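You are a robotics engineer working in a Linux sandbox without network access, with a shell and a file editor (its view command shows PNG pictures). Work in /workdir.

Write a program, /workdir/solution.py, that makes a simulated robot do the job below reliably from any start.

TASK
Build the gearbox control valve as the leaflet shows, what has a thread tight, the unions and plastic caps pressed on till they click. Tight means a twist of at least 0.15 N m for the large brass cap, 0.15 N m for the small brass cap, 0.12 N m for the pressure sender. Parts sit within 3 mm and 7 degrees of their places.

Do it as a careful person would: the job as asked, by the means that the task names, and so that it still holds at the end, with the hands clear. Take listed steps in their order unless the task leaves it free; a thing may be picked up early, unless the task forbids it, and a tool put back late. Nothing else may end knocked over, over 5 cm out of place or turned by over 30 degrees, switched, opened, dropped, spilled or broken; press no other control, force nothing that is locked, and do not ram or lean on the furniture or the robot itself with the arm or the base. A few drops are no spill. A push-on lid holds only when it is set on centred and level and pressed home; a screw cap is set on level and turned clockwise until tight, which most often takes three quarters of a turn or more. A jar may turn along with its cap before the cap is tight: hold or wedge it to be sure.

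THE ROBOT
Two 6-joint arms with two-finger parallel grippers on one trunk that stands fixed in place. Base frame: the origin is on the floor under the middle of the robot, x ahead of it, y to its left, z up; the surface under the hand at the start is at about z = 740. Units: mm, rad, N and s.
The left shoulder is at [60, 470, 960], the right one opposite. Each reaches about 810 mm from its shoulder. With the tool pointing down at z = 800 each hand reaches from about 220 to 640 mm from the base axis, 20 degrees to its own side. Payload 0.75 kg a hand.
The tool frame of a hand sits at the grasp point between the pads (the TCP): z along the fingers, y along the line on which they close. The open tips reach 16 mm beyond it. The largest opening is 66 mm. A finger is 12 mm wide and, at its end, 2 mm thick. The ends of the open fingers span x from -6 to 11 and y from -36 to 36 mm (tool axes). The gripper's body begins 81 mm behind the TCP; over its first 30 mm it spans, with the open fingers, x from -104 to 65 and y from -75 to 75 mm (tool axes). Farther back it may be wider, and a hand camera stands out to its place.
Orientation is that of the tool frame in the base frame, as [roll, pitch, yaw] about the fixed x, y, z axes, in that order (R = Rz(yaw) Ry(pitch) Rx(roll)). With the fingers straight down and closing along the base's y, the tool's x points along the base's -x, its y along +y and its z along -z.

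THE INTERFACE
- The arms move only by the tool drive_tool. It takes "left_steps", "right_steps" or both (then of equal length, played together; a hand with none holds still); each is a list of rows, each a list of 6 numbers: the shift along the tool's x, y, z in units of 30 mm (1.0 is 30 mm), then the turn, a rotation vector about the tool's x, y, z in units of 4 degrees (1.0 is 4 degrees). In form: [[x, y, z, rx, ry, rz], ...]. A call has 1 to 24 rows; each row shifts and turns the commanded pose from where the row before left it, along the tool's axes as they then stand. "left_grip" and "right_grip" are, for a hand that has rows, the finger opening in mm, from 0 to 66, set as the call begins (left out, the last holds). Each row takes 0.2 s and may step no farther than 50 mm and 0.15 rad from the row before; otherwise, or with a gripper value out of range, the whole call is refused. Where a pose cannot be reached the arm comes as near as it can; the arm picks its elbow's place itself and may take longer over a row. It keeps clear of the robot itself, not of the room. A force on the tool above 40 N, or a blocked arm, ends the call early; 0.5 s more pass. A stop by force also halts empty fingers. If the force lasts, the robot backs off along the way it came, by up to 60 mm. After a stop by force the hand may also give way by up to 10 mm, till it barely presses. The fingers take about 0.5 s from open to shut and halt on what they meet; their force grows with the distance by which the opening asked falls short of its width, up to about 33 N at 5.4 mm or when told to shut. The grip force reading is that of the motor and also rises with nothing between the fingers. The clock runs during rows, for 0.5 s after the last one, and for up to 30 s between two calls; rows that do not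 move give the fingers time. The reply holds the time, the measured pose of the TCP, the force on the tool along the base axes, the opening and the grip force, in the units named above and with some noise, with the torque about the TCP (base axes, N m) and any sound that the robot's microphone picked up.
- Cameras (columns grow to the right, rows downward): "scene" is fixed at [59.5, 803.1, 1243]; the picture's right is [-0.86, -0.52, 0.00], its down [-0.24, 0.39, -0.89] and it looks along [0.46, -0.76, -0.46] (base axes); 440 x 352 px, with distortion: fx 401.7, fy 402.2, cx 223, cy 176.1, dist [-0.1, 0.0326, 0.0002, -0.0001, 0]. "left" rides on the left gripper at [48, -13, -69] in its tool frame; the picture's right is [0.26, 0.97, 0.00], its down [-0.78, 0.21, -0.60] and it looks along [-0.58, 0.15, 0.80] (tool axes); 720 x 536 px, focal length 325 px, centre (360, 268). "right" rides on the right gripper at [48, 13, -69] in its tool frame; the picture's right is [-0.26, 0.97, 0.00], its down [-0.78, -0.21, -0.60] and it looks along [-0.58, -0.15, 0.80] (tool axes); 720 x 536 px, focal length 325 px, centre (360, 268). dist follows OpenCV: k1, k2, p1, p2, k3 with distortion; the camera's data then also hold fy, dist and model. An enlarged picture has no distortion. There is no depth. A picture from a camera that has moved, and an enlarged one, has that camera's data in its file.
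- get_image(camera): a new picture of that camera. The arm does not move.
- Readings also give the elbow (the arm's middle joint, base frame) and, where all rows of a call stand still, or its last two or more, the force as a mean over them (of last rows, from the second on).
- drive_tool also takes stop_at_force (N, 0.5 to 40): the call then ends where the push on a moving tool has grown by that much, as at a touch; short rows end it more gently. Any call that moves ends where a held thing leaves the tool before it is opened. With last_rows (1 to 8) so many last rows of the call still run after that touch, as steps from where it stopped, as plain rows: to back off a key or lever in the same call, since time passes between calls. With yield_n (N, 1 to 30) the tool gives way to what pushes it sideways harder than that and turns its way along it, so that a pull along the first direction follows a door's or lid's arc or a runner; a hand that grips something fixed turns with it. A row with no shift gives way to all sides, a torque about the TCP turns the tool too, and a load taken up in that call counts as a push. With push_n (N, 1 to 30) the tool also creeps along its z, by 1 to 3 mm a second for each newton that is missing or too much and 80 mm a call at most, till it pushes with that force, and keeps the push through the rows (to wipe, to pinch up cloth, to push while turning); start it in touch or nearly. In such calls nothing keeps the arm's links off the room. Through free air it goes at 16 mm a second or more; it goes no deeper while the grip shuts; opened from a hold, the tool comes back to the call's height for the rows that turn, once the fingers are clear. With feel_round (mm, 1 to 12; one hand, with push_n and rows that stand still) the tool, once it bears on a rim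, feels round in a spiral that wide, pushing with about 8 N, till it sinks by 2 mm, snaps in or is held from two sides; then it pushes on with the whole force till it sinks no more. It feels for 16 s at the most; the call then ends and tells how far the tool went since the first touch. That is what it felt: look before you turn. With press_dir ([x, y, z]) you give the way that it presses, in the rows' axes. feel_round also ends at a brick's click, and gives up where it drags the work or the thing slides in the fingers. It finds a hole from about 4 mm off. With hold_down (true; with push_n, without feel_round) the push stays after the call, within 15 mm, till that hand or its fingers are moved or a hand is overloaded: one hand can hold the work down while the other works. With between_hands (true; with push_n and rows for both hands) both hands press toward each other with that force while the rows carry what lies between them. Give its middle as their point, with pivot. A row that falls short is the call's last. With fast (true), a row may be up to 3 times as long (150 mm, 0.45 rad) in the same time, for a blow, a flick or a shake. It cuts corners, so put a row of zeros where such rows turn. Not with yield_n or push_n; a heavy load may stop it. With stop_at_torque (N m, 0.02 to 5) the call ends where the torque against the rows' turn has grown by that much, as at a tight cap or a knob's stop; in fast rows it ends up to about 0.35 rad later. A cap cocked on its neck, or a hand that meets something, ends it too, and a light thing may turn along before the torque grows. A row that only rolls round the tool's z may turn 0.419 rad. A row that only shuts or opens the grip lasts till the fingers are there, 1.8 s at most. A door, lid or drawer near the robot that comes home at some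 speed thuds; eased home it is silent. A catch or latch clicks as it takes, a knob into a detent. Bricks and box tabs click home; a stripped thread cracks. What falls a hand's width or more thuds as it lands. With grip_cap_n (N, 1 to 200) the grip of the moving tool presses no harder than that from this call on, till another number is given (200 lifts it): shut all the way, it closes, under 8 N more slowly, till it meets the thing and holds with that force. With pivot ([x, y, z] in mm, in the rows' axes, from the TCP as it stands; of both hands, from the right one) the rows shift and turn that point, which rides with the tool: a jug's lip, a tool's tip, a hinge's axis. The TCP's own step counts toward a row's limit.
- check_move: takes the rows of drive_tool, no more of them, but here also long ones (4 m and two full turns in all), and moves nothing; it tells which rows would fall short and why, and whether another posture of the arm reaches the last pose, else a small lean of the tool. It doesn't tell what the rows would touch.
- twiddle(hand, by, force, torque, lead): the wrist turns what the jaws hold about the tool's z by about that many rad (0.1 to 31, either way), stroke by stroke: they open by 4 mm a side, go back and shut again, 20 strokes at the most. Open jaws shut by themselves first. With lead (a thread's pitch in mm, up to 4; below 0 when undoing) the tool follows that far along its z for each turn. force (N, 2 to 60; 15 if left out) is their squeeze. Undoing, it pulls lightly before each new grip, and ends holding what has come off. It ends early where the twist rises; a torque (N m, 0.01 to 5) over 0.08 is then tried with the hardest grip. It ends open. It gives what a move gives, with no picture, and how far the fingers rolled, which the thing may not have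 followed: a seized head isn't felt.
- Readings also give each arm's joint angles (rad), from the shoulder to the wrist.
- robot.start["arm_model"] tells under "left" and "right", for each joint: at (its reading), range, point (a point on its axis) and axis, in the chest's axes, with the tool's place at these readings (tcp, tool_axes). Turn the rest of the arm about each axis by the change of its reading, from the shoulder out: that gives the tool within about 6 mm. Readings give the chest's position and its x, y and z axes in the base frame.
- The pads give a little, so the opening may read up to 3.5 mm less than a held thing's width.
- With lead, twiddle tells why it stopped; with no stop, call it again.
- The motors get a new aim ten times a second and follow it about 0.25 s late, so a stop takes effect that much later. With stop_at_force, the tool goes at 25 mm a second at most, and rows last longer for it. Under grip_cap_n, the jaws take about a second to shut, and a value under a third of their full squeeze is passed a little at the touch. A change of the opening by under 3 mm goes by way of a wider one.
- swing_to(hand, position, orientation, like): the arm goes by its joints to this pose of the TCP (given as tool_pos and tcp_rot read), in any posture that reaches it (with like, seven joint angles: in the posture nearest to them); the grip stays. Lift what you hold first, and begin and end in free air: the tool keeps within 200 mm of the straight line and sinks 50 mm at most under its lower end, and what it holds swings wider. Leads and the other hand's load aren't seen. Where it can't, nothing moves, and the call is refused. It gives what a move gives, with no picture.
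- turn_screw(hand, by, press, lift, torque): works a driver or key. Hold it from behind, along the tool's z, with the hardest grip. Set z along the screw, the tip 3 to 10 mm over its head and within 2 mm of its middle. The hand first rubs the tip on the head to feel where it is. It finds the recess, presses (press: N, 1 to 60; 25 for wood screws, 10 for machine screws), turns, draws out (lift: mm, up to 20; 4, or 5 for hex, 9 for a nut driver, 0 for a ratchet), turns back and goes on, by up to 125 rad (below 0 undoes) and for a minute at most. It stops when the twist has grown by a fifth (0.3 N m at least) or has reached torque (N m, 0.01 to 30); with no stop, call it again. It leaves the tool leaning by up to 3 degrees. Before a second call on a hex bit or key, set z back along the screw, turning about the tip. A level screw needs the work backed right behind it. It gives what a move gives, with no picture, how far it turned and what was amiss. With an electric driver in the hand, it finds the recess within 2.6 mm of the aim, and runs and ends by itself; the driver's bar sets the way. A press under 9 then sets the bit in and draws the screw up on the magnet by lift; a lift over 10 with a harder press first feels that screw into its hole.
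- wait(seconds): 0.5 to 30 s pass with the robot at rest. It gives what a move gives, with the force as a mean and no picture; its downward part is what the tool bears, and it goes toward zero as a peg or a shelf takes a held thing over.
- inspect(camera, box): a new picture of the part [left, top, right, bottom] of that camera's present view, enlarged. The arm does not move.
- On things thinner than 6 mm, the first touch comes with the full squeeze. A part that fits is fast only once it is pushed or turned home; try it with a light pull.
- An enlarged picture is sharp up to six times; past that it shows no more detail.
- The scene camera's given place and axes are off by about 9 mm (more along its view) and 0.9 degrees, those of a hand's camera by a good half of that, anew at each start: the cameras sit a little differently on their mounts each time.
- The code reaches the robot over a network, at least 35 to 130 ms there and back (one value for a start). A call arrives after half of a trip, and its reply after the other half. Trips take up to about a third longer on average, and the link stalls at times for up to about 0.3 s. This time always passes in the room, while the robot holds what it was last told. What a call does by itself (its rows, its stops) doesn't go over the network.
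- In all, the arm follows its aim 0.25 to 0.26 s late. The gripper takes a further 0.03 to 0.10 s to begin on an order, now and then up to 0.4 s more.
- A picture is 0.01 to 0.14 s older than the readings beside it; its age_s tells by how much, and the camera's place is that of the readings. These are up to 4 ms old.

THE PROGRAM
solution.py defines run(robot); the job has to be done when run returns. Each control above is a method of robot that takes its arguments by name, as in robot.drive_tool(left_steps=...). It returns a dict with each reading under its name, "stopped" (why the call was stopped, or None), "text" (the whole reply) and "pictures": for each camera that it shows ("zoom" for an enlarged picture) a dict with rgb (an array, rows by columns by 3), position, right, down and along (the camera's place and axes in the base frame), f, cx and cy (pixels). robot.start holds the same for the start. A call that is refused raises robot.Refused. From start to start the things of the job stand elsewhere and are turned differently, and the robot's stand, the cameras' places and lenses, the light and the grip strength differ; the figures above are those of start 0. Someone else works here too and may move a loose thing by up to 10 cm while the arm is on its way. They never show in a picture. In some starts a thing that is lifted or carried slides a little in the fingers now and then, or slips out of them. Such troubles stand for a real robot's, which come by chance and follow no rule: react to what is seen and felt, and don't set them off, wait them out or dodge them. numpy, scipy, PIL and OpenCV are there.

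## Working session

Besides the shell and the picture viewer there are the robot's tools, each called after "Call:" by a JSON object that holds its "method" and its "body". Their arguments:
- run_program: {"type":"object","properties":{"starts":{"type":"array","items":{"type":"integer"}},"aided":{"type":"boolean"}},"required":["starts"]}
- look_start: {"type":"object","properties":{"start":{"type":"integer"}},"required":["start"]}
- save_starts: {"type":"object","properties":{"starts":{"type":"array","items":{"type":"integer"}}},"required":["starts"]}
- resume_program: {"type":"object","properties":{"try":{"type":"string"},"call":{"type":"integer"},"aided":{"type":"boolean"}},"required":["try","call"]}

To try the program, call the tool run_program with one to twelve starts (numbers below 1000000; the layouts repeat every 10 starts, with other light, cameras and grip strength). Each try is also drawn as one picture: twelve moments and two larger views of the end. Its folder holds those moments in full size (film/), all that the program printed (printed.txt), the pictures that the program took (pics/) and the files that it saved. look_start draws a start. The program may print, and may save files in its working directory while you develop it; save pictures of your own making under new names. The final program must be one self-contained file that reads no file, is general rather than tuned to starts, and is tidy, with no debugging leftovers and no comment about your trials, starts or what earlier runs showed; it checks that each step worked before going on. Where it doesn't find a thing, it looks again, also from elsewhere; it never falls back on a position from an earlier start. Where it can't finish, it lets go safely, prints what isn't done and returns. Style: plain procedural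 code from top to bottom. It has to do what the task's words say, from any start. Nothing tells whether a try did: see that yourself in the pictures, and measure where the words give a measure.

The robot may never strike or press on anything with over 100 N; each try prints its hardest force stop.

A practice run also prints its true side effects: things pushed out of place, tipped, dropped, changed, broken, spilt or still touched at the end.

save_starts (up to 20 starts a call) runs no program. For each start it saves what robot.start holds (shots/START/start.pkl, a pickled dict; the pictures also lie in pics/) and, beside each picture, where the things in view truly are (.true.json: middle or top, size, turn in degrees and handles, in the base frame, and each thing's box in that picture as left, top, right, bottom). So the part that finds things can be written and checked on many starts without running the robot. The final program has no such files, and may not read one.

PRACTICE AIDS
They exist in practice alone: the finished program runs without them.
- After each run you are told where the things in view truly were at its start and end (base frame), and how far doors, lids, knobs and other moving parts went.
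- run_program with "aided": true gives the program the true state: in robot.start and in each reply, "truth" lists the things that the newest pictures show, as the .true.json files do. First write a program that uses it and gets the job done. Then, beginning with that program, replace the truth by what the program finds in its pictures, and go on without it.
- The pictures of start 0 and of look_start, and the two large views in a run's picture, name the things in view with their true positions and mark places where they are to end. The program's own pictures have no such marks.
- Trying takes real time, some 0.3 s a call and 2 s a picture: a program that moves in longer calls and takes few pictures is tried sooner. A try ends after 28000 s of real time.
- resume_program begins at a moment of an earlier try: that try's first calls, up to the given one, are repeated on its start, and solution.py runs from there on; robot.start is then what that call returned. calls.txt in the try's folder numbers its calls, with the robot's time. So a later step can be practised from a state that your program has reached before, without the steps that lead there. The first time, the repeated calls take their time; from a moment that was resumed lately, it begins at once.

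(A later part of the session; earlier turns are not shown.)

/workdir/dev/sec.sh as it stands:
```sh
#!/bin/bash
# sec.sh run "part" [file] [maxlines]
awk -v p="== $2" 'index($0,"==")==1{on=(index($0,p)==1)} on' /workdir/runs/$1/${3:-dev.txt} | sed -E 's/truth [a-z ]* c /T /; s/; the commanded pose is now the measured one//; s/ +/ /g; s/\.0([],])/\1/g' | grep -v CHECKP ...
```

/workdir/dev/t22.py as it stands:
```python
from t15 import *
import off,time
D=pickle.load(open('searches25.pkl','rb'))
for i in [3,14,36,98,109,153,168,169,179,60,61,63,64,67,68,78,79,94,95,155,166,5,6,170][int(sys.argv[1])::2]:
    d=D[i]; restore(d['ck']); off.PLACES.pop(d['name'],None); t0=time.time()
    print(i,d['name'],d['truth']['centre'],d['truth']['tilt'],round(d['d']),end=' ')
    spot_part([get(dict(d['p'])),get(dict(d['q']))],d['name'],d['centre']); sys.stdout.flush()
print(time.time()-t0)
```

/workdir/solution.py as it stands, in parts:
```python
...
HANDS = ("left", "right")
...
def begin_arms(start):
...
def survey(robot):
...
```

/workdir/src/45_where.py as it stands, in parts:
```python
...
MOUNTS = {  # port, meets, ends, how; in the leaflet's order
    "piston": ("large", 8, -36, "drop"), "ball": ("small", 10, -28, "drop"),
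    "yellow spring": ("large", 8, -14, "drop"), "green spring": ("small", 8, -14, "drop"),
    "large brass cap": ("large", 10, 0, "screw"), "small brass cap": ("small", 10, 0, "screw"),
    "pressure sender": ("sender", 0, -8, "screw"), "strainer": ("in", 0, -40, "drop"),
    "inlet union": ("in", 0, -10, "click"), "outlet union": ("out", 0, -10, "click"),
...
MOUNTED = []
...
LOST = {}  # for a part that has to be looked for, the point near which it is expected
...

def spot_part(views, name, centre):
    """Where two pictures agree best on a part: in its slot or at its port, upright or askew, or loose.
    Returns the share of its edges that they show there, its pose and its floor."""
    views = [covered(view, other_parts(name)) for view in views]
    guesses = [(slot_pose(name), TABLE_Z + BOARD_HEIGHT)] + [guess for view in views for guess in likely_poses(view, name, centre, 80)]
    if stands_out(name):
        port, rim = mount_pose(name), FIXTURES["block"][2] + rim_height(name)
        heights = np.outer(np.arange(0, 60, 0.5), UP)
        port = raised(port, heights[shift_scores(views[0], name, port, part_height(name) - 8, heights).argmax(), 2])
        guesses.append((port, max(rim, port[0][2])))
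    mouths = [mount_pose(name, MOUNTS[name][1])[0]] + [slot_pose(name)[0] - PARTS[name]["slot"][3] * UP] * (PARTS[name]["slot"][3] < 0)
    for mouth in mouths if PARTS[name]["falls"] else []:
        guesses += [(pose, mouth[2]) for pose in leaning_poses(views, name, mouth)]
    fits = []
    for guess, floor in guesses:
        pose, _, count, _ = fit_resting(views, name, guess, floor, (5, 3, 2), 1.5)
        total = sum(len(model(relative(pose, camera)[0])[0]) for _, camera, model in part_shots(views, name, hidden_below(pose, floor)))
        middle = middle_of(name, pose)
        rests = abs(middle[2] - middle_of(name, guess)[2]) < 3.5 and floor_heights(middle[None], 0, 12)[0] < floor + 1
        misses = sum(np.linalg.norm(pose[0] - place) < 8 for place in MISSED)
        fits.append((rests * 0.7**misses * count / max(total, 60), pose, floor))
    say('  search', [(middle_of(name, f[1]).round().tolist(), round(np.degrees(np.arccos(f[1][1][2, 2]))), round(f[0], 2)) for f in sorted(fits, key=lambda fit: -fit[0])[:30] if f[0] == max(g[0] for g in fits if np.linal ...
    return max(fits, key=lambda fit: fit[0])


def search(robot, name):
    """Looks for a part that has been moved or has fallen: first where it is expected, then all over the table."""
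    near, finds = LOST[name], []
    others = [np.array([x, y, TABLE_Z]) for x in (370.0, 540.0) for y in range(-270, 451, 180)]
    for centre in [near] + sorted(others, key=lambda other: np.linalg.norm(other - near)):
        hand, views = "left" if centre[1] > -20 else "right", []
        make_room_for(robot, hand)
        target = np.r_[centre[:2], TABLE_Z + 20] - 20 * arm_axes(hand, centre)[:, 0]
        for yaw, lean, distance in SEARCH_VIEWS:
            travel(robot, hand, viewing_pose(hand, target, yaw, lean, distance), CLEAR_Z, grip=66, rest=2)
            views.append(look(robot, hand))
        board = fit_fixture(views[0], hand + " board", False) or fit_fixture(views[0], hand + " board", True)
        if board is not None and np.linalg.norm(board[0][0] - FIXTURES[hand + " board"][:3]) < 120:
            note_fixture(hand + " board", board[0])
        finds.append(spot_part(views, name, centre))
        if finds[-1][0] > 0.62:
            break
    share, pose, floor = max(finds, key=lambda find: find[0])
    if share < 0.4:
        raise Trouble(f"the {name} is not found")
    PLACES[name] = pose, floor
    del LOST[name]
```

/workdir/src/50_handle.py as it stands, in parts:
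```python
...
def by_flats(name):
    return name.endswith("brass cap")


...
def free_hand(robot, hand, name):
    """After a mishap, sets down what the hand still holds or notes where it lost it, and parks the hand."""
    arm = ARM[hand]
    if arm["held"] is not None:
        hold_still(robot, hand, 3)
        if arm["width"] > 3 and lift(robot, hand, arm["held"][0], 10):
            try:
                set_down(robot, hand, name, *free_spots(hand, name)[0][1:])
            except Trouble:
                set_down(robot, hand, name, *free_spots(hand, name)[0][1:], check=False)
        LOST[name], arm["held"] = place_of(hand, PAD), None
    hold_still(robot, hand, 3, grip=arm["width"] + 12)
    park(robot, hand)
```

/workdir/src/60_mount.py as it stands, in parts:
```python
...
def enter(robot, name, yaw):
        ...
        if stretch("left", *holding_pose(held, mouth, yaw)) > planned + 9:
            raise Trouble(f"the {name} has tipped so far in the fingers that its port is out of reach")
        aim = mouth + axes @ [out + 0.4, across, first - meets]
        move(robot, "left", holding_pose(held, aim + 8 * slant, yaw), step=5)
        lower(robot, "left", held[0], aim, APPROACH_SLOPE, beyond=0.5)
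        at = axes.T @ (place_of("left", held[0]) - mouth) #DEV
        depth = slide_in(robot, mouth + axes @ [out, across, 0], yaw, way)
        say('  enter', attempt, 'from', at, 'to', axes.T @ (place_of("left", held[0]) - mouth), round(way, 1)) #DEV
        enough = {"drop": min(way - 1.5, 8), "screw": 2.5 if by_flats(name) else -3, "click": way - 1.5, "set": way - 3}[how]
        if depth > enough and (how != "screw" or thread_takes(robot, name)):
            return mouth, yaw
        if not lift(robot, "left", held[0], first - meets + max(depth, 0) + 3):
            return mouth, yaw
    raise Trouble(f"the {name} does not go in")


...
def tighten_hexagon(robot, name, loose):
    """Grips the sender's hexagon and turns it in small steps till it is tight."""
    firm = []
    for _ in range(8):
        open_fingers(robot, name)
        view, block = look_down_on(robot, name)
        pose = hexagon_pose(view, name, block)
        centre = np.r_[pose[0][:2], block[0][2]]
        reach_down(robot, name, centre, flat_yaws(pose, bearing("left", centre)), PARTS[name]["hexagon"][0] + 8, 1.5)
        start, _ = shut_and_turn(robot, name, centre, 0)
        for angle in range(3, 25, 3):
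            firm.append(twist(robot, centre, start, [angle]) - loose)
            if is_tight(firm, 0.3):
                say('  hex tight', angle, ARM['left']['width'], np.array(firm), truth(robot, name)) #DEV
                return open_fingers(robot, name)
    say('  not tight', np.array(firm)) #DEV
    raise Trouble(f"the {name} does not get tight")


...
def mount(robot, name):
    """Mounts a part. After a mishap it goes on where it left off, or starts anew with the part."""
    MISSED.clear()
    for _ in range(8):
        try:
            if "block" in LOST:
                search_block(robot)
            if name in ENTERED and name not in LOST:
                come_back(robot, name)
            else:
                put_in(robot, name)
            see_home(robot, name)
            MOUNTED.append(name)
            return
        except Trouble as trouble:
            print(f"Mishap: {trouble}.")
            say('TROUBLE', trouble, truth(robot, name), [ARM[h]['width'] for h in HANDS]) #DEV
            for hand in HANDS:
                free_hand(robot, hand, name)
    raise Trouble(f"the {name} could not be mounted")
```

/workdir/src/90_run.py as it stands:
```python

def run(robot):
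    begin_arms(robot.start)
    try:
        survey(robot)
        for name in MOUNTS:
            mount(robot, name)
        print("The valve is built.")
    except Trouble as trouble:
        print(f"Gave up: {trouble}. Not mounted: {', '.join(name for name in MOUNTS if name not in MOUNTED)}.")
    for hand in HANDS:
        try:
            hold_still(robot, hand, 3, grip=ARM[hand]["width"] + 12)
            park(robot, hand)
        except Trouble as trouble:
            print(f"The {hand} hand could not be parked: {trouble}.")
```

View /workdir/m.png

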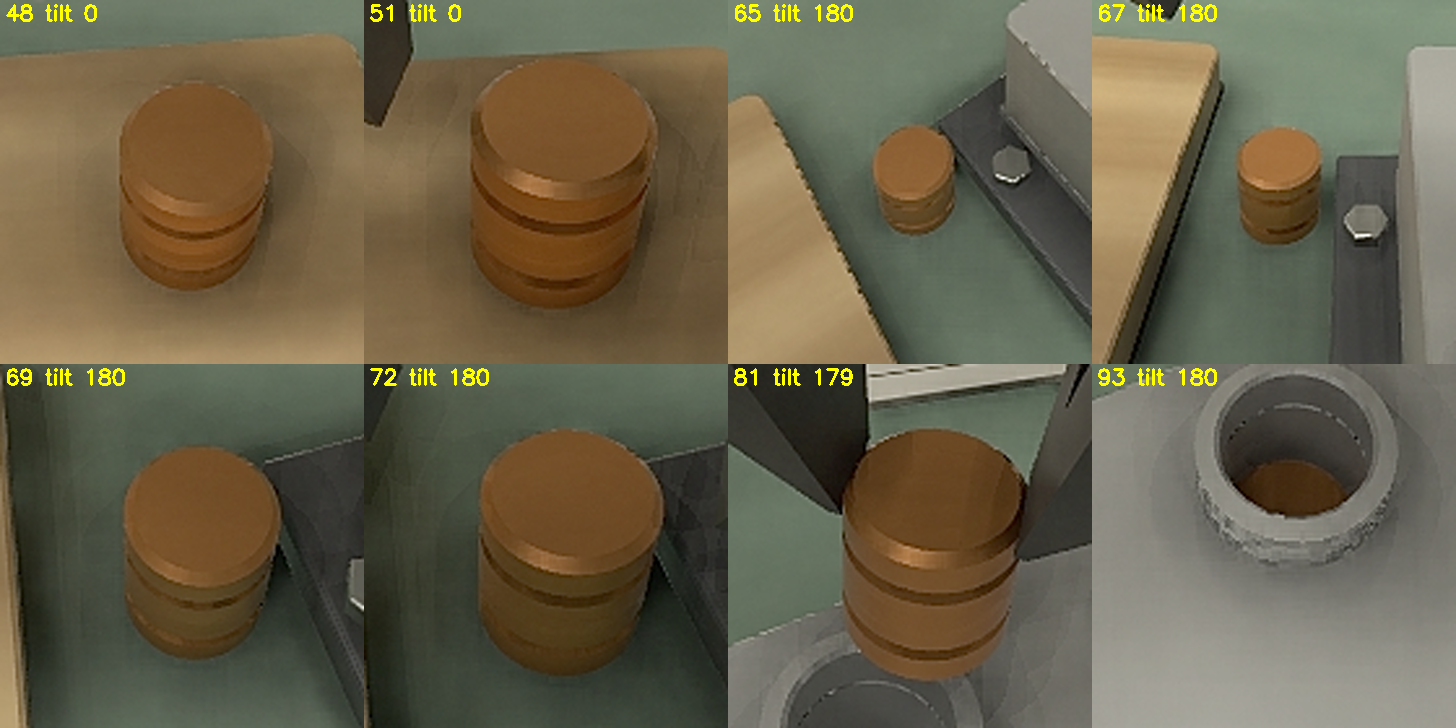

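```bash
cd /workdir; for r in 100 104 105 108; do echo "--- $r"; W=150 dev/sec.sh 026_start$r spool dev.txt 70 | grep -A40 "in hand" | grep "in hand\|carried\|sunk\|enter\|stretch\|TROUBLE\|seat\|done\|eased" | tail -22; done
```

```text
--- 100
 in hand [-0.06 1.7 -1.01 0.56 -0.35 -0.03] 0.49 82 slid [-0.36 2.74 1.24 3.54 0.69 0.01] 0.62 99
 carried T [512, 184, 837] inblock [-67.2 -0.4] z [805, 869] yaw -133.0 tilt 4 stretch 517
 stretch 582 504
 sunk [-2.22 0.15 -5.94] way 33 [ 0.84 -0.53]
 sunk [ -0.67 0.14 -19.27] way 33 [-0.22 0.2 ]
 sunk [ -0.28 -0.03 -22.18] way 33 [-0.12 0.28]
 enter 0 from [-0.22 -0.13 -0.45] to [ -0.28 -0.03 -22.18] 33
 in hand [-0.14 1.39 -1.27 0.89 -0.18 -0. ] 0.52 88 slid [-0.43 2.82 -0.15 3.65 0.41 -0.02] 0.66 107
 carried T [510, 183, 842] inblock [-65.7 -2.1] z [810, 874] yaw -136.0 tilt 4 stretch 519
 stretch 582 518
 sunk [-0.17 0.11 -3.56] way 33 [ 1. -0.45]
 sunk [ 0.44 0.37 -32.35] way 33 [ 0.37 -0.05]
 enter 1 from [ 2.67 -0.21 -0.43] to [ 0.44 0.37 -32.35] 33
 seat 0.0 0.34 at end 0.34
 done T [502, 190, 793] inblock [-70.4 -11.6] z [763, 824] yaw -137.0 tilt 0
--- 104
 in hand [ 0.24 0.16 0.59 0.25 -0.12 0.02] 0.7 112 slid [ 0.24 0.18 0.61 0.34 -0.1 0.03] 0.72 115
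 carried T [564, 171, 836] inblock [-65.8 -4.6] z [805, 867] yaw 17.0 tilt 1 stretch 566
 stretch 582 552
 sunk [-0.29 0.13 -3.54] way 33 [0.16 0.05]
 sunk [ -0.42 0.23 -29.69] way 33 [0.14 0.03]
 enter 0 from [-0.31 -0.1 -0.5 ] to [ -0.42 0.23 -29.69] 33
 in hand [-0.9 -0.71 -0.16 -0.46 0.96 0.01] 0.63 97 slid [-0.68 -0.45 0.92 -0.62 1.27 0.01] 0.73 112
 carried T [566, 169, 843] inblock [-64. -2.5] z [812, 874] yaw 16.0 tilt 2 stretch 566
 stretch 582 555
 sunk [ 0.03 -0.3 -3.82] way 33 [ 0.23 -0.12]
 sunk [ 0.26 -0. -31.91] way 33 [ 0.41 -0.11]
 enter 1 from [ 1.66 0.62 -0.21] to [ 0.26 -0. -31.91] 33
 seat -0.5 0.42 at end 0.42
 done T [557, 175, 793] inblock [-69.3 -11.9] z [763, 824] yaw 16.0 tilt 0
--- 105
 in hand [ 0.55 0.82 -1.13 -0.21 -0.36 -0.05] 0.56 74 slid [ 0.08 4.65 -5.67 4.58 0.12 0.23] 0.8 114
 carried T [485, 173, 836] inblock [-60.5 -3.5] z [805, 868] yaw -141.0 tilt 2 stretch 585
 stretch 582 588
 sunk [ 0.44 1.9 -9.39] way 33 [ 1.17 -1.19]
 sunk [ 1.43 2.39 -12.17] way 33 [ 1.07 -1.07]
 sunk [ 1.91 2.25 -12.58] way 33 [ 1.16 -1.03]
 enter 2 from [ 2.98 0.92 -1.2 ] to [ 3.01 2.25 -12.58] 33
 in hand [-0.11 0.34 -0.85 0.7 0.35 -0. ] 0.84 115 slid [-0.12 -2.4 -7.5 -3.69 0.98 -0.27] 0.73 117
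 carried T [482, 174, 841] inblock [-62. -6.3] z [809, 873] yaw -141.0 tilt 5 stretch 602
 stretch 582 592
TROUBLE the spool has tipped so far in the fingers that its port is out of reach T [482, 174, 841] inblock [-62. -6.3] z [809, 873] yaw -141.0 tilt 5 
 in hand [ 0.3 0.53 -0.12 0.54 -0.38 0.01] 0.82 106 slid [ 1.41 -2.01 -0.15 -3.63 -2.06 -0.19] 0.79 107
 carried T [325, 80, 797] inblock [ 3.3 -177.3] z [764, 829] yaw -162.0 tilt 6
 in hand [-0.26 -0.46 -0.61 0.17 -0.48 0.01] 0.64 105 slid [-6.83 -5.69 3.54 -7.61 9.35 0.12] 0.6 74
 carried T [485, 172, 841] inblock [-59.5 -3.7] z [811, 872] yaw -141.0 tilt 0 stretch 500
 stretch 582 481
 sunk [-0.2 -0.53 -4.76] way 33 [ 0.48 -0.25]
 sunk [ 0.41 -0.27 -32.23] way 33 [-0.17 0.1 ]
 enter 0 from [ 0.82 -0.18 -0.21] to [ 0.41 -0.27 -32.23] 33
TROUBLE injected look T [475, 181, 793] inblock [-70.1 -12. ] z [763, 824] yaw -141.0 tilt 0 [25.9, 54.6]
 seat 0.0 0.42 at end 0.42
 done T [475, 181, 793] inblock [-70.1 -12. ] z [763, 824] yaw -141.0 tilt 0
--- 108
 in hand [ 0.36 1.83 -1.38 0.62 -0.63 -0.04] 0.54 97 slid [ 0. 3.39 -0.42 3.46 0.07 -0. ] 0.65 113
 carried T [593, 153, 838] inblock [-64.9 -1.4] z [807, 870] yaw -120.0 tilt 4 stretch 582
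 stretch 582 569
 sunk [-1.54 -0.13 -5.13] way 33 [ 0.72 -0.68]
 sunk [ -0.96 -0.01 -17.85] way 33 [ 0.43 -0.26]
 sunk [ -0.56 -0.16 -21.7 ] way 33 [ 0.59 -0.27]
 enter 0 from [ 0.24 -0.13 -0.96] to [ -0.56 -0.16 -21.7 ] 33
 in hand [-0. 0.99 -0.49 0.58 -0.13 -0. ] 0.58 104 slid [-0.46 2.62 1.18 4.09 0.98 -0.01] 0.66 114
 carried T [593, 155, 842] inblock [-66.9 -1.8] z [810, 874] yaw -121.0 tilt 4 stretch 582
 stretch 582 570
 sunk [-0.83 -0.28 -4.89] way 33 [ 0.15 -0.05]
 sunk [ -0.57 -0.29 -17.67] way 33 [-0.05 0.11]
 enter 1 from [-0.22 -0.49 -0.2 ] to [ -0.57 -0.29 -17.67] 33
 seat 0.5 0.41 at end 0.41
 done T [584, 160, 793] inblock [-70.1 -11.6] z [763, 824] yaw -125.0 tilt 0
```

```bash
cd /workdir; python3 - <<'E'
def sub(f,a,b,n=1):
    s=open('src/'+f).read(); assert s.count(a)==n,(f,a,s.count(a)); open('src/'+f,'w').write(s.replace(a,b))
sub('60_mount.py','''        enough = {"drop": min(way - 1.5, 8), "screw": 2.5 if by_flats(name) else -3, "click": way - 1.5, "set": way - 3}[how]
''','''        enough = {"drop": min(way - 1.5, 8), "screw": 2.5 if by_flats(name) else -3, "click": way - 1.5,
                  "set": way - 3 if name == "lever" else 11}[how]
''')
sub('45_where.py','''def spot_part(views, name, centre):''','''def likeliest(name, finds):
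    """Of finds (share of the edges seen, pose, floor), the best; one near where the part is expected counts for a little more."""
    return max(finds, key=lambda find: find[0] - min(np.linalg.norm((find[1][0] - LOST[name])[:2]), 150) / 1800)


def spot_part(views, name, centre):''')
sub('45_where.py','''    return max(fits, key=lambda fit: fit[0])


def search(''','''    return likeliest(name, fits)


def search(''')
sub('45_where.py','share, pose, floor = max(finds, key=lambda find: find[0])','share, pose, floor = likeliest(name, finds)')
sub('60_mount.py','''    for _ in range(8):
        try:
            if "block" in LOST:
''','''    for attempt in range(8):
        try:
            for hand in HANDS if attempt else []:
                free_hand(robot, hand, name)
            if "block" in LOST:
''')
sub('60_mount.py','''#DEV
            for hand in HANDS:
                free_hand(robot, hand, name)
''','''#DEV
''')
open('src/90_run.py','w').write('''

def run(robot):
    begin_arms(robot.start)
    name = None
    try:
        survey(robot)
        for name in MOUNTS:
            mount(robot, name)
        print("The valve is built.")
    except Trouble as trouble:
        print(f"Gave up: {trouble}. Not mounted: {', '.join(part for part in MOUNTS if part not in MOUNTED)}.")
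    for hand in HANDS:
        try:
            free_hand(robot, hand, name)
        except Trouble as trouble:
            print(f"The {hand} hand could not be parked: {trouble}.")
''')
sub('50_handle.py','"""After a mishap, sets down what the hand still holds or notes where it lost it, and parks the hand."""','"""Sets down a part that the hand still holds or notes where it lost it, and parks the hand."""')
E
sed -i 's/off.PLACES.pop(d\[.name.\],None); t0/off.PLACES.pop(d["name"],None); off.LOST[d["name"]]=d["centre"]; t0/' dev/t22.py dev/t20.py
python3 dev/mock.py 022_start27 2>&1 | tail -20 | cut -c1-900; grep -c TROUBLE /tmp/mock/dev.txt; ./build.sh; awk 'length>140' solution.py | wc -l; python3 -m pyflakes solution.py 2>&1 | head; grep -n "say(\|trace(\|#DEV\|truth" solution.py | head
```

```text
piston 28 26; ball 53 48; yellow spring 87 80; green spring 120 111; large brass cap 332 227; small brass cap 551 344; pressure sender 814 497; strainer 846 526; inlet union 926 598; outlet union 990 652; yellow dust cap 1067 722; blue dust cap 1152 801; spool 1188 835; lever 1220 865; black cap 1288 934; 
0
1839 solution.py
unused: []
3
python3.13: No module named pyflakes
```

```bash
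cd /workdir; cp solution.py /tmp/final_a.py
```

```text
(no output)
```

Call:
{"method": "run_program", "body": {"starts": [210,211,212,213,214,215,216,217,218,219,227,228]}}

```text
start 210: the program ran to its end; ended at 1522 s after 1021 calls; force stops 0; side effects: none; picture: runs/027_start210/film.png
truly, at the start (base frame, mm): valve block middle [495.0, 118.0, 774.0], turned -105.0 degrees; selector spool middle [579.0, 439.0, 774.0], turned -100.0 degrees; red selector lever middle [487.0, 455.0, 764.0], turned -100.0 degrees; bronze piston middle [556.0, 309.0, 769.0], turned -100.0 degrees; steel ball middle [426.0, 332.0, 772.0], turned -100.0 degrees; yellow spring middle [503.0, 385.0, 761.0], turned -100.0 degrees; green spring middle [491.0, 320.0, 761.0], turned -100.0 degrees; oil strainer middle [438.0, 397.0, 772.0], turned -100.0 degrees; large brass cap middle [576.0, -106.0, 770.0], turned -101.0 degrees; small brass cap middle [564.0, -171.0, 770.0], turned -101.0 degrees; pressure sender middle [552.0, -236.0, 768.0], turned -101.0 degrees; brass inlet union middle [512.0, -94.0, 765.0], turned -101.0 degrees; steel outlet union middle [499.0, -159.0, 765.0], turned -101.0 degrees; yellow dust cap middle [447.0, -82.0, 767.0], turned -101.0 degrees; blue dust cap middle [435.0, -147.0, 767.0], turned -101.0 degrees; black lever cap middle [568.0, 374.0, 766.0], turned -100.0 degrees
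truly, at the end (base frame, mm): valve block middle [495.0, 119.0, 774.0], turned -105.0 degrees; selector spool middle [501.0, 189.0, 793.0], turned -137.0 degrees; red selector lever middle [475.0, 197.0, 806.0], turned -106.0 degrees; large brass cap middle [523.0, 138.0, 808.0], turned -34.0 degrees; small brass cap middle [510.0, 85.0, 808.0], turned -42.0 degrees; pressure sender middle [496.0, 39.0, 806.0], turned -53.0 degrees; brass inlet union middle [471.0, 125.0, 802.0], turned -59.0 degrees; steel outlet union middle [457.0, 75.0, 802.0], turned -60.0 degrees; yellow dust cap middle [471.0, 125.0, 813.0], turned -66.0 degrees; blue dust cap middle [457.0, 75.0, 813.0], turned -65.0 degrees; black lever cap middle [501.0, 189.0, 821.0], turned -121.0 degrees; valve parts board middle [503.0, 385.0, 753.0], turned -100.0 degrees; orange towel middle [530.0, -391.0, 761.0]; fittings board middle [499.0, -159.0, 749.0], turned -101.0 degrees; grey boot sock middle [497.0, -553.0, 769.0]; shallow grey crate middle [560.0, -560.0, 762.0], turned -90.0 degrees
Mishap: the right arm was stopped: stopped in row 8 (right hand): the held thing left the tool; the commanded pose is now the measured one.
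The valve is built.

start 211: the program ran to its end; ended at 1496 s after 974 calls; force stops 0; side effects: none; picture: runs/027_start211/film.png
truly, at the start (base frame, mm): valve block middle [528.0, 122.0, 774.0], turned -117.0 degrees; selector spool middle [585.0, 429.0, 774.0], turned -91.0 degrees; red selector lever middle [491.0, 431.0, 764.0], turned -91.0 degrees; bronze piston middle [582.0, 297.0, 769.0], turned -91.0 degrees; steel ball middle [450.0, 300.0, 772.0], turned -91.0 degrees; yellow spring middle [518.0, 364.0, 761.0], turned -91.0 degrees; green spring middle [516.0, 298.0, 761.0], turned -91.0 degrees; oil strainer middle [452.0, 366.0, 772.0], turned -91.0 degrees; large brass cap middle [590.0, -96.0, 770.0], turned -102.0 degrees; small brass cap middle [577.0, -161.0, 770.0], turned -102.0 degrees; pressure sender middle [563.0, -225.0, 768.0], turned -102.0 degrees; brass inlet union middle [526.0, -82.0, 765.0], turned -102.0 degrees; steel outlet union middle [512.0, -147.0, 765.0], turned -102.0 degrees; yellow dust cap middle [461.0, -69.0, 767.0], turned -102.0 degrees; blue dust cap middle [448.0, -134.0, 767.0], turned -102.0 degrees; black lever cap middle [584.0, 363.0, 766.0], turned -91.0 degrees
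truly, at the end (base frame, mm): valve block middle [527.0, 122.0, 774.0], turned -118.0 degrees; selector spool middle [549.0, 190.0, 793.0], turned -117.0 degrees; red selector lever middle [525.0, 204.0, 806.0], turned -119.0 degrees; large brass cap middle [559.0, 135.0, 808.0], turned -35.0 degrees; small brass cap middle [535.0, 87.0, 808.0], turned -40.0 degrees; pressure sender middle [512.0, 45.0, 806.0], turned -50.0 degrees; brass inlet union middle [505.0, 134.0, 802.0], turned -56.0 degrees; steel outlet union middle [481.0, 88.0, 802.0], turned -60.0 degrees; yellow dust cap middle [505.0, 134.0, 813.0], turned -66.0 degrees; blue dust cap middle [481.0, 88.0, 813.0], turned -66.0 degrees; black lever cap middle [549.0, 190.0, 821.0], turned -94.0 degrees; valve parts board middle [518.0, 364.0, 753.0], turned -91.0 degrees; orange towel middle [530.0, -391.0, 761.0]; fittings board middle [511.0, -148.0, 749.0], turned -102.0 degrees; grey boot sock middle [497.0, -553.0, 769.0]; shallow grey crate middle [560.0, -560.0, 762.0], turned -90.0 degrees
The valve is built.

start 212: the program ran to its end; ended at 1767 s after 1129 calls; force stops 0; side effects: none; picture: runs/027_start212/film.png
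truly, at the start (base frame, mm): valve block middle [520.0, 111.0, 774.0], turned -125.0 degrees; selector spool middle [602.0, 443.0, 774.0], turned -84.0 degrees; red selector lever middle [508.0, 434.0, 764.0], turned -84.0 degrees; bronze piston middle [615.0, 311.0, 769.0], turned -84.0 degrees; steel ball middle [483.0, 299.0, 772.0], turned -84.0 degrees; yellow spring middle [543.0, 371.0, 761.0], turned -84.0 degrees; green spring middle [549.0, 305.0, 761.0], turned -84.0 degrees; oil strainer middle [477.0, 364.0, 772.0], turned -84.0 degrees; large brass cap middle [564.0, -90.0, 770.0], turned -90.0 degrees; small brass cap middle [564.0, -156.0, 770.0], turned -90.0 degrees; pressure sender middle [564.0, -222.0, 768.0], turned -90.0 degrees; brass inlet union middle [498.0, -90.0, 765.0], turned -90.0 degrees; steel outlet union middle [498.0, -156.0, 765.0], turned -90.0 degrees; yellow dust cap middle [432.0, -90.0, 767.0], turned -90.0 degrees; blue dust cap middle [432.0, -156.0, 767.0], turned -90.0 degrees; black lever cap middle [608.0, 377.0, 766.0], turned -84.0 degrees
truly, at the end (base frame, mm): valve block middle [519.0, 111.0, 774.0], turned -125.0 degrees; selector spool middle [550.0, 175.0, 793.0], turned -108.0 degrees; red selector lever middle [528.0, 192.0, 806.0], turned -126.0 degrees; large brass cap middle [552.0, 120.0, 808.0], turned -35.0 degrees; small brass cap middle [522.0, 75.0, 808.0], turned -41.0 degrees; pressure sender middle [493.0, 36.0, 806.0], turned -43.0 degrees; brass inlet union middle [499.0, 126.0, 802.0], turned -27.0 degrees; steel outlet union middle [469.0, 83.0, 802.0], turned -58.0 degrees; yellow dust cap middle [499.0, 126.0, 813.0], turned -55.0 degrees; blue dust cap middle [469.0, 83.0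, 813.0], turned -55.0 degrees; black lever cap middle [550.0, 175.0, 821.0], turned -107.0 degrees; orange towel middle [530.0, -391.0, 761.0]; valve parts board middle [541.0, 371.0, 753.0], turned -84.0 degrees; fittings board middle [497.0, -156.0, 749.0], turned -90.0 degrees; grey boot sock middle [497.0, -553.0, 769.0]; shallow grey crate middle [560.0, -560.0, 762.0], turned -90.0 degrees
Mishap: the large brass cap is not where it was.
Mishap: the left arm was stopped: stopped in row 9 (left hand): the held thing left the tool; the commanded pose is now the measured one.
The valve is built.

start 213: the program ran to its end; ended at 1552 s after 1058 calls; force stops 0; side effects: none; picture: runs/027_start213/film.png
truly, at the start (base frame, mm): valve block middle [490.0, 103.0, 774.0], turned -81.0 degrees; selector spool middle [614.0, 418.0, 774.0], turned -110.0 degrees; red selector lever middle [526.0, 450.0, 764.0], turned -110.0 degrees; bronze piston middle [568.0, 294.0, 769.0], turned -110.0 degrees; steel ball middle [444.0, 339.0, 772.0], turned -110.0 degrees; yellow spring middle [529.0, 379.0, 761.0], turned -110.0 degrees; green spring middle [506.0, 317.0, 761.0], turned -110.0 degrees; oil strainer middle [467.0, 401.0, 772.0], turned -110.0 degrees; large brass cap middle [572.0, -93.0, 770.0], turned -91.0 degrees; small brass cap middle [571.0, -159.0, 770.0], turned -91.0 degrees; pressure sender middle [570.0, -225.0, 768.0], turned -91.0 degrees; brass inlet union middle [506.0, -92.0, 765.0], turned -91.0 degrees; steel outlet union middle [505.0, -158.0, 765.0], turned -91.0 degrees; yellow dust cap middle [440.0, -91.0, 767.0], turned -91.0 degrees; blue dust cap middle [439.0, -157.0, 767.0], turned -91.0 degrees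; black lever cap middle [591.0, 356.0, 766.0], turned -110.0 degrees
truly, at the end (base frame, mm): valve block middle [489.0, 103.0, 774.0], turned -81.0 degrees; selector spool middle [466.0, 171.0, 793.0], turned -141.0 degrees; red selector lever middle [439.0, 167.0, 806.0], turned -82.0 degrees; large brass cap middle [507.0, 132.0, 808.0], turned -37.0 degrees; small brass cap middle [516.0, 79.0, 808.0], turned -41.0 degrees; pressure sender middle [522.0, 32.0, 806.0], turned -42.0 degrees; brass inlet union middle [464.0, 100.0, 802.0], turned -55.0 degrees; steel outlet union middle [472.0, 48.0, 802.0], turned -55.0 degrees; yellow dust cap middle [464.0, 100.0, 813.0], turned -59.0 degrees; blue dust cap middle [472.0, 48.0, 813.0], turned -53.0 degrees; black lever cap middle [466.0, 171.0, 821.0], turned -135.0 degrees; orange towel middle [530.0, -391.0, 761.0]; valve parts board middle [529.0, 379.0, 753.0], turned -110.0 degrees; fittings board middle [504.0, -158.0, 749.0], turned -91.0 degrees; grey boot sock middle [497.0, -553.0, 769.0]; shallow grey crate middle [560.0, -560.0, 762.0], turned -90.0 degrees
Mishap: the piston is not where it was.
The valve is built.

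start 214: the program ran to its end; ended at 1559 s after 1024 calls; force stops 0; side effects: none; picture: runs/027_start214/film.png
truly, at the start (base frame, mm): valve block middle [565.0, 104.0, 774.0], turned -94.0 degrees; selector spool middle [582.0, 444.0, 774.0], turned -100.0 degrees; red selector lever middle [490.0, 459.0, 764.0], turned -100.0 degrees; bronze piston middle [560.0, 313.0, 769.0], turned -100.0 degrees; steel ball middle [430.0, 336.0, 772.0], turned -100.0 degrees; yellow spring middle [506.0, 390.0, 761.0], turned -100.0 degrees; green spring middle [495.0, 325.0, 761.0], turned -100.0 degrees; oil strainer middle [441.0, 401.0, 772.0], turned -100.0 degrees; large brass cap middle [598.0, -81.0, 770.0], turned -88.0 degrees; small brass cap middle [601.0, -147.0, 770.0], turned -88.0 degrees; pressure sender middle [603.0, -213.0, 768.0], turned -88.0 degrees; brass inlet union middle [532.0, -83.0, 765.0], turned -88.0 degrees; steel outlet union middle [535.0, -149.0, 765.0], turned -88.0 degrees; yellow dust cap middle [467.0, -85.0, 767.0], turned -88.0 degrees; blue dust cap middle [469.0, -151.0, 767.0], turned -88.0 degrees; black lever cap middle [571.0, 379.0, 766.0], turned -100.0 degrees
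truly, at the end (base frame, mm): valve block middle [565.0, 105.0, 774.0], turned -94.0 degrees; selector spool middle [558.0, 175.0, 793.0], turned -133.0 degrees; red selector lever middle [530.0, 177.0, 806.0], turned -94.0 degrees; large brass cap middle [589.0, 129.0, 808.0], turned -93.0 degrees; small brass cap middle [586.0, 75.0, 808.0], turned -37.0 degrees; pressure sender middle [581.0, 27.0, 806.0], turned -15.0 degrees; brass inlet union middle [540.0, 106.0, 802.0], turned -48.0 degrees; steel outlet union middle [536.0, 55.0, 802.0], turned -44.0 degrees; yellow dust cap middle [540.0, 106.0, 813.0], turned -48.0 degrees; blue dust cap middle [536.0, 55.0, 813.0], turned -50.0 degrees; black lever cap middle [558.0, 175.0, 821.0], turned -120.0 degrees; valve parts board middle [506.0, 389.0, 753.0], turned -100.0 degrees; orange towel middle [530.0, -391.0, 761.0]; fittings board middle [534.0, -150.0, 749.0], turned -88.0 degrees; grey boot sock middle [497.0, -553.0, 769.0]; shallow grey crate middle [560.0, -560.0, 762.0], turned -90.0 degrees
Mishap: the small brass cap is not where it was.
The valve is built.

start 215: the program ran to its end; ended at 1570 s after 1063 calls; force stops 0; side effects: none; picture: runs/027_start215/film.png
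truly, at the start (base frame, mm): valve block middle [499.0, 114.0, 774.0], turned -80.0 degrees; selector spool middle [569.0, 436.0, 774.0], turned -94.0 degrees; red selector lever middle [476.0, 443.0, 764.0], turned -94.0 degrees; bronze piston middle [560.0, 305.0, 769.0], turned -94.0 degrees; steel ball middle [428.0, 314.0, 772.0], turned -94.0 degrees; yellow spring middle [499.0, 375.0, 761.0], turned -94.0 degrees; green spring middle [494.0, 309.0, 761.0], turned -94.0 degrees; oil strainer middle [433.0, 380.0, 772.0], turned -94.0 degrees; large brass cap middle [579.0, -82.0, 770.0], turned -91.0 degrees; small brass cap middle [578.0, -148.0, 770.0], turned -91.0 degrees; pressure sender middle [576.0, -214.0, 768.0], turned -91.0 degrees; brass inlet union middle [513.0, -80.0, 765.0], turned -91.0 degrees; steel outlet union middle [512.0, -146.0, 765.0], turned -91.0 degrees; yellow dust cap middle [447.0, -79.0, 767.0], turned -91.0 degrees; blue dust cap middle [446.0, -145.0, 767.0], turned -91.0 degrees; black lever cap middle [565.0, 370.0, 766.0], turned -94.0 degrees
truly, at the end (base frame, mm): valve block middle [499.0, 114.0, 774.0], turned -80.0 degrees; selector spool middle [474.0, 182.0, 793.0], turned -129.0 degrees; red selector lever middle [447.0, 177.0, 806.0], turned -80.0 degrees; large brass cap middle [516.0, 144.0, 808.0], turned -36.0 degrees; small brass cap middle [527.0, 91.0, 808.0], turned -39.0 degrees; pressure sender middle [534.0, 44.0, 806.0], turned -41.0 degrees; brass inlet union middle [474.0, 110.0, 802.0], turned -54.0 degrees; steel outlet union middle [484.0, 59.0, 802.0], turned -56.0 degrees; yellow dust cap middle [474.0, 110.0, 813.0], turned -83.0 degrees; blue dust cap middle [484.0, 59.0, 813.0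], turned -55.0 degrees; black lever cap middle [474.0, 182.0, 821.0], turned -117.0 degrees; valve parts board middle [499.0, 375.0, 753.0], turned -94.0 degrees; orange towel middle [530.0, -391.0, 761.0]; fittings board middle [512.0, -146.0, 749.0], turned -91.0 degrees; grey boot sock middle [497.0, -553.0, 769.0]; shallow grey crate middle [560.0, -560.0, 762.0], turned -90.0 degrees
The valve is built.

start 216: the program ran to its end; ended at 1517 s after 1004 calls; force stops 0; side effects: none; picture: runs/027_start216/film.png
truly, at the start (base frame, mm): valve block middle [548.0, 110.0, 774.0], turned -66.0 degrees; selector spool middle [565.0, 475.0, 774.0], turned -88.0 degrees; red selector lever middle [471.0, 471.0, 764.0], turned -88.0 degrees; bronze piston middle [570.0, 343.0, 769.0], turned -88.0 degrees; steel ball middle [438.0, 338.0, 772.0], turned -88.0 degrees; yellow spring middle [502.0, 406.0, 761.0], turned -88.0 degrees; green spring middle [504.0, 340.0, 761.0], turned -88.0 degrees; oil strainer middle [436.0, 404.0, 772.0], turned -88.0 degrees; large brass cap middle [583.0, -93.0, 770.0], turned -98.0 degrees; small brass cap middle [573.0, -159.0, 770.0], turned -98.0 degrees; pressure sender middle [564.0, -224.0, 768.0], turned -98.0 degrees; brass inlet union middle [518.0, -84.0, 765.0], turned -98.0 degrees; steel outlet union middle [508.0, -149.0, 765.0], turned -98.0 degrees; yellow dust cap middle [452.0, -75.0, 767.0], turned -98.0 degrees; blue dust cap middle [443.0, -140.0, 767.0], turned -98.0 degrees; black lever cap middle [568.0, 409.0, 766.0], turned -88.0 degrees
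truly, at the end (base frame, mm): valve block middle [549.0, 110.0, 774.0], turned -65.0 degrees; selector spool middle [508.0, 169.0, 793.0], turned -121.0 degrees; red selector lever middle [483.0, 158.0, 806.0], turned -66.0 degrees; large brass cap middle [558.0, 143.0, 808.0], turned -34.0 degrees; small brass cap middle [581.0, 94.0, 808.0], turned -36.0 degrees; pressure sender middle [600.0, 50.0, 806.0], turned -20.0 degrees; brass inlet union middle [526.0, 100.0, 802.0], turned -54.0 degrees; steel outlet union middle [547.0, 52.0, 802.0], turned -55.0 degrees; yellow dust cap middle [526.0, 100.0, 813.0], turned -63.0 degrees; blue dust cap middle [547.0, 52.0, 813.0], turned -56.0 degrees; black lever cap middle [508.0, 169.0, 821.0], turned -114.0 degrees; valve parts board middle [502.0, 406.0, 753.0], turned -88.0 degrees; orange towel middle [530.0, -391.0, 761.0]; fittings board middle [508.0, -149.0, 749.0], turned -98.0 degrees; grey boot sock middle [497.0, -553.0, 769.0]; shallow grey crate middle [560.0, -560.0, 762.0], turned -90.0 degrees
The valve is built.

start 217: the program ran to its end; ended at 1678 s after 1073 calls; force stops 0; side effects: none; picture: runs/027_start217/film.png
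truly, at the start (base frame, mm): valve block middle [546.0, 47.0, 774.0], turned -98.0 degrees; selector spool middle [618.0, 385.0, 774.0], turned -84.0 degrees; red selector lever middle [525.0, 375.0, 764.0], turned -84.0 degrees; bronze piston middle [632.0, 254.0, 769.0], turned -84.0 degrees; steel ball middle [501.0, 240.0, 772.0], turned -84.0 degrees; yellow spring middle [559.0, 312.0, 761.0], turned -84.0 degrees; green spring middle [566.0, 247.0, 761.0], turned -84.0 degrees; oil strainer middle [494.0, 305.0, 772.0], turned -84.0 degrees; large brass cap middle [608.0, -150.0, 770.0], turned -98.0 degrees; small brass cap middle [599.0, -215.0, 770.0], turned -98.0 degrees; pressure sender middle [590.0, -281.0, 768.0], turned -98.0 degrees; brass inlet union middle [543.0, -141.0, 765.0], turned -98.0 degrees; steel outlet union middle [534.0, -206.0, 765.0], turned -98.0 degrees; yellow dust cap middle [478.0, -132.0, 767.0], turned -98.0 degrees; blue dust cap middle [469.0, -198.0, 767.0], turned -98.0 degrees; black lever cap middle [625.0, 319.0, 766.0], turned -84.0 degrees
truly, at the end (base frame, mm): valve block middle [546.0, 48.0, 774.0], turned -98.0 degrees; selector spool middle [543.0, 118.0, 793.0], turned -110.0 degrees; red selector lever middle [516.0, 122.0, 806.0], turned -98.0 degrees; large brass cap middle [571.0, 70.0, 808.0], turned -38.0 degrees; small brass cap middle [564.0, 17.0, 808.0], turned 18.0 degrees; pressure sender middle [557.0, -31.0, 806.0], turned -16.0 degrees; brass inlet union middle [521.0, 51.0, 802.0], turned -55.0 degrees; steel outlet union middle [514.0, 0.0, 802.0], turned -57.0 degrees; yellow dust cap middle [521.0, 51.0, 813.0], turned -56.0 degrees; blue dust cap middle [514.0, 0.0, 813.0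], turned -57.0 degrees; black lever cap middle [543.0, 118.0, 821.0], turned -104.0 degrees; fittings board middle [530.0, -209.0, 749.0], turned -98.0 degrees; valve parts board middle [559.0, 312.0, 753.0], turned -84.0 degrees; orange towel middle [580.0, -441.0, 761.0]; grey boot sock middle [547.0, -603.0, 769.0]; shallow grey crate middle [610.0, -610.0, 762.0], turned -90.0 degrees
Mishap: the left arm was stopped: stopped in row 10 (left hand): the held thing left the tool; the commanded pose is now the measured one.
The valve is built.

start 218: the program ran to its end; ended at 1681 s after 1084 calls; force stops 0; side effects: none; picture: runs/027_start218/film.png
truly, at the start (base frame, mm): valve block middle [582.0, 89.0, 774.0], turned -101.0 degrees; selector spool middle [576.0, 438.0, 774.0], turned -92.0 degrees; red selector lever middle [482.0, 441.0, 764.0], turned -92.0 degrees; bronze piston middle [572.0, 307.0, 769.0], turned -92.0 degrees; steel ball middle [440.0, 311.0, 772.0], turned -92.0 degrees; yellow spring middle [508.0, 375.0, 761.0], turned -92.0 degrees; green spring middle [506.0, 309.0, 761.0], turned -92.0 degrees; oil strainer middle [442.0, 377.0, 772.0], turned -92.0 degrees; large brass cap middle [591.0, -94.0, 770.0], turned -91.0 degrees; small brass cap middle [590.0, -160.0, 770.0], turned -91.0 degrees; pressure sender middle [590.0, -226.0, 768.0], turned -91.0 degrees; brass inlet union middle [525.0, -93.0, 765.0], turned -91.0 degrees; steel outlet union middle [524.0, -159.0, 765.0], turned -91.0 degrees; yellow dust cap middle [459.0, -92.0, 767.0], turned -91.0 degrees; blue dust cap middle [458.0, -158.0, 767.0], turned -91.0 degrees; black lever cap middle [574.0, 373.0, 766.0], turned -92.0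 degrees
truly, at the end (base frame, mm): valve block middle [582.0, 89.0, 774.0], turned -101.0 degrees; selector spool middle [583.0, 160.0, 793.0], turned -111.0 degrees; red selector lever middle [556.0, 165.0, 806.0], turned -101.0 degrees; large brass cap middle [609.0, 110.0, 808.0], turned -33.0 degrees; small brass cap middle [600.0, 57.0, 808.0], turned 22.0 degrees; pressure sender middle [590.0, 10.0, 806.0], turned -14.0 degrees; brass inlet union middle [558.0, 93.0, 802.0], turned -51.0 degrees; steel outlet union middle [548.0, 42.0, 802.0], turned -54.0 degrees; yellow dust cap middle [558.0, 93.0, 813.0], turned -51.0 degrees; blue dust cap middle [548.0, 42.0, 813.0], turned -53.0 degrees; black lever cap middle [583.0, 160.0, 821.0], turned -109.0 degrees; valve parts board middle [506.0, 375.0, 753.0], turned -92.0 degrees; orange towel middle [530.0, -391.0, 761.0]; fittings board middle [524.0, -159.0, 749.0], turned -91.0 degrees; grey boot sock middle [497.0, -553.0, 769.0]; shallow grey crate middle [560.0, -560.0, 762.0], turned -90.0 degrees
Mishap: the spool has tipped so far in the fingers that its port is out of reach.
The valve is built.

start 219: the program ran to its end; ended at 1574 s after 1000 calls; force stops 0; side effects: none; picture: runs/027_start219/film.png
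truly, at the start (base frame, mm): valve block middle [568.0, 114.0, 774.0], turned -80.0 degrees; selector spool middle [580.0, 434.0, 774.0], turned -85.0 degrees; red selector lever middle [487.0, 425.0, 764.0], turned -85.0 degrees; bronze piston middle [592.0, 302.0, 769.0], turned -85.0 degrees; steel ball middle [461.0, 290.0, 772.0], turned -85.0 degrees; yellow spring middle [521.0, 362.0, 761.0], turned -85.0 degrees; green spring middle [527.0, 296.0, 761.0], turned -85.0 degrees; oil strainer middle [455.0, 356.0, 772.0], turned -85.0 degrees; large brass cap middle [577.0, -81.0, 770.0], turned -91.0 degrees; small brass cap middle [575.0, -147.0, 770.0], turned -91.0 degrees; pressure sender middle [573.0, -213.0, 768.0], turned -91.0 degrees; brass inlet union middle [511.0, -79.0, 765.0], turned -91.0 degrees; steel outlet union middle [509.0, -145.0, 765.0], turned -91.0 degrees; yellow dust cap middle [445.0, -78.0, 767.0], turned -91.0 degrees; blue dust cap middle [443.0, -144.0, 767.0], turned -91.0 degrees; black lever cap middle [586.0, 368.0, 766.0], turned -85.0 degrees
truly, at the end (base frame, mm): valve block middle [568.0, 115.0, 774.0], turned -79.0 degrees; selector spool middle [543.0, 182.0, 793.0], turned -107.0 degrees; red selector lever middle [516.0, 176.0, 806.0], turned -78.0 degrees; large brass cap middle [585.0, 144.0, 808.0], turned -33.0 degrees; small brass cap middle [595.0, 91.0, 808.0], turned -36.0 degrees; pressure sender middle [603.0, 44.0, 806.0], turned -16.0 degrees; brass inlet union middle [543.0, 110.0, 802.0], turned -50.0 degrees; steel outlet union middle [553.0, 59.0, 802.0], turned -50.0 degrees; yellow dust cap middle [543.0, 110.0, 813.0], turned -53.0 degrees; blue dust cap middle [553.0, 59.0, 814.0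], turned -46.0 degrees; black lever cap middle [543.0, 182.0, 821.0], turned -104.0 degrees; valve parts board middle [519.0, 362.0, 753.0], turned -85.0 degrees; orange towel middle [530.0, -391.0, 761.0]; fittings board middle [508.0, -146.0, 749.0], turned -91.0 degrees; grey boot sock middle [497.0, -553.0, 769.0]; shallow grey crate middle [560.0, -560.0, 762.0], turned -90.0 degrees
The valve is built.

start 227: the program ran to its end; ended at 1535 s after 1015 calls; force stops 0; side effects: none; picture: runs/027_start227/film.png
truly, at the start (base frame, mm): valve block middle [546.0, 47.0, 774.0], turned -98.0 degrees; selector spool middle [618.0, 385.0, 774.0], turned -84.0 degrees; red selector lever middle [525.0, 375.0, 764.0], turned -84.0 degrees; bronze piston middle [632.0, 254.0, 769.0], turned -84.0 degrees; steel ball middle [501.0, 240.0, 772.0], turned -84.0 degrees; yellow spring middle [559.0, 312.0, 761.0], turned -84.0 degrees; green spring middle [566.0, 247.0, 761.0], turned -84.0 degrees; oil strainer middle [494.0, 305.0, 772.0], turned -84.0 degrees; large brass cap middle [608.0, -150.0, 770.0], turned -98.0 degrees; small brass cap middle [599.0, -215.0, 770.0], turned -98.0 degrees; pressure sender middle [590.0, -281.0, 768.0], turned -98.0 degrees; brass inlet union middle [543.0, -141.0, 765.0], turned -98.0 degrees; steel outlet union middle [534.0, -206.0, 765.0], turned -98.0 degrees; yellow dust cap middle [478.0, -132.0, 767.0], turned -98.0 degrees; blue dust cap middle [469.0, -198.0, 767.0], turned -98.0 degrees; black lever cap middle [625.0, 319.0, 766.0], turned -84.0 degrees
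truly, at the end (base frame, mm): valve block middle [546.0, 48.0, 774.0], turned -98.0 degrees; selector spool middle [543.0, 119.0, 793.0], turned -114.0 degrees; red selector lever middle [516.0, 122.0, 806.0], turned -98.0 degrees; large brass cap middle [571.0, 70.0, 808.0], turned -39.0 degrees; small brass cap middle [565.0, 17.0, 808.0], turned 18.0 degrees; pressure sender middle [557.0, -31.0, 806.0], turned -12.0 degrees; brass inlet union middle [521.0, 51.0, 802.0], turned -54.0 degrees; steel outlet union middle [514.0, 0.0, 802.0], turned -56.0 degrees; yellow dust cap middle [521.0, 51.0, 813.0], turned -57.0 degrees; blue dust cap middle [514.0, 0.0, 813.0], turned -53.0 degrees; black lever cap middle [543.0, 119.0, 821.0], turned -105.0 degrees; valve parts board middle [558.0, 310.0, 753.0], turned -84.0 degrees; fittings board middle [534.0, -206.0, 749.0], turned -98.0 degrees; orange towel middle [580.0, -441.0, 761.0]; grey boot sock middle [547.0, -603.0, 769.0]; shallow grey crate middle [610.0, -610.0, 762.0], turned -90.0 degrees
The valve is built.

start 228: the program ran to its end; ended at 1827 s after 1191 calls; force stops 0; side effects: none; picture: runs/027_start228/film.png
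truly, at the start (base frame, mm): valve block middle [582.0, 89.0, 774.0], turned -101.0 degrees; selector spool middle [576.0, 438.0, 774.0], turned -92.0 degrees; red selector lever middle [482.0, 441.0, 764.0], turned -92.0 degrees; bronze piston middle [572.0, 307.0, 769.0], turned -92.0 degrees; steel ball middle [440.0, 311.0, 772.0], turned -92.0 degrees; yellow spring middle [508.0, 375.0, 761.0], turned -92.0 degrees; green spring middle [506.0, 309.0, 761.0], turned -92.0 degrees; oil strainer middle [442.0, 377.0, 772.0], turned -92.0 degrees; large brass cap middle [591.0, -94.0, 770.0], turned -91.0 degrees; small brass cap middle [590.0, -160.0, 770.0], turned -91.0 degrees; pressure sender middle [590.0, -226.0, 768.0], turned -91.0 degrees; brass inlet union middle [525.0, -93.0, 765.0], turned -91.0 degrees; steel outlet union middle [524.0, -159.0, 765.0], turned -91.0 degrees; yellow dust cap middle [459.0, -92.0, 767.0], turned -91.0 degrees; blue dust cap middle [458.0, -158.0, 767.0], turned -91.0 degrees; black lever cap middle [574.0, 373.0, 766.0], turned -92.0 degrees
truly, at the end (base frame, mm): valve block middle [583.0, 89.0, 774.0], turned -101.0 degrees; selector spool middle [584.0, 160.0, 793.0], turned -112.0 degrees; red selector lever middle [556.0, 165.0, 806.0], turned -100.0 degrees; large brass cap middle [609.0, 110.0, 808.0], turned 27.0 degrees; small brass cap middle [600.0, 57.0, 808.0], turned 22.0 degrees; pressure sender middle [590.0, 10.0, 806.0], turned -15.0 degrees; brass inlet union middle [558.0, 93.0, 802.0], turned -175.0 degrees; steel outlet union middle [548.0, 42.0, 802.0], turned -51.0 degrees; yellow dust cap middle [558.0, 93.0, 813.0], turned -49.0 degrees; blue dust cap middle [548.0, 42.0, 813.0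], turned -50.0 degrees; black lever cap middle [584.0, 160.0, 821.0], turned -109.0 degrees; valve parts board middle [507.0, 375.0, 753.0], turned -92.0 degrees; orange towel middle [530.0, -391.0, 761.0]; fittings board middle [524.0, -160.0, 749.0], turned -90.0 degrees; grey boot sock middle [497.0, -553.0, 769.0]; shallow grey crate middle [560.0, -560.0, 762.0], turned -90.0 degrees
Mishap: the large brass cap is not where it was.
Mishap: the left arm was stopped: stopped in row 10 (left hand): the held thing left the tool; the commanded pose is now the measured one.
The valve is built.
```

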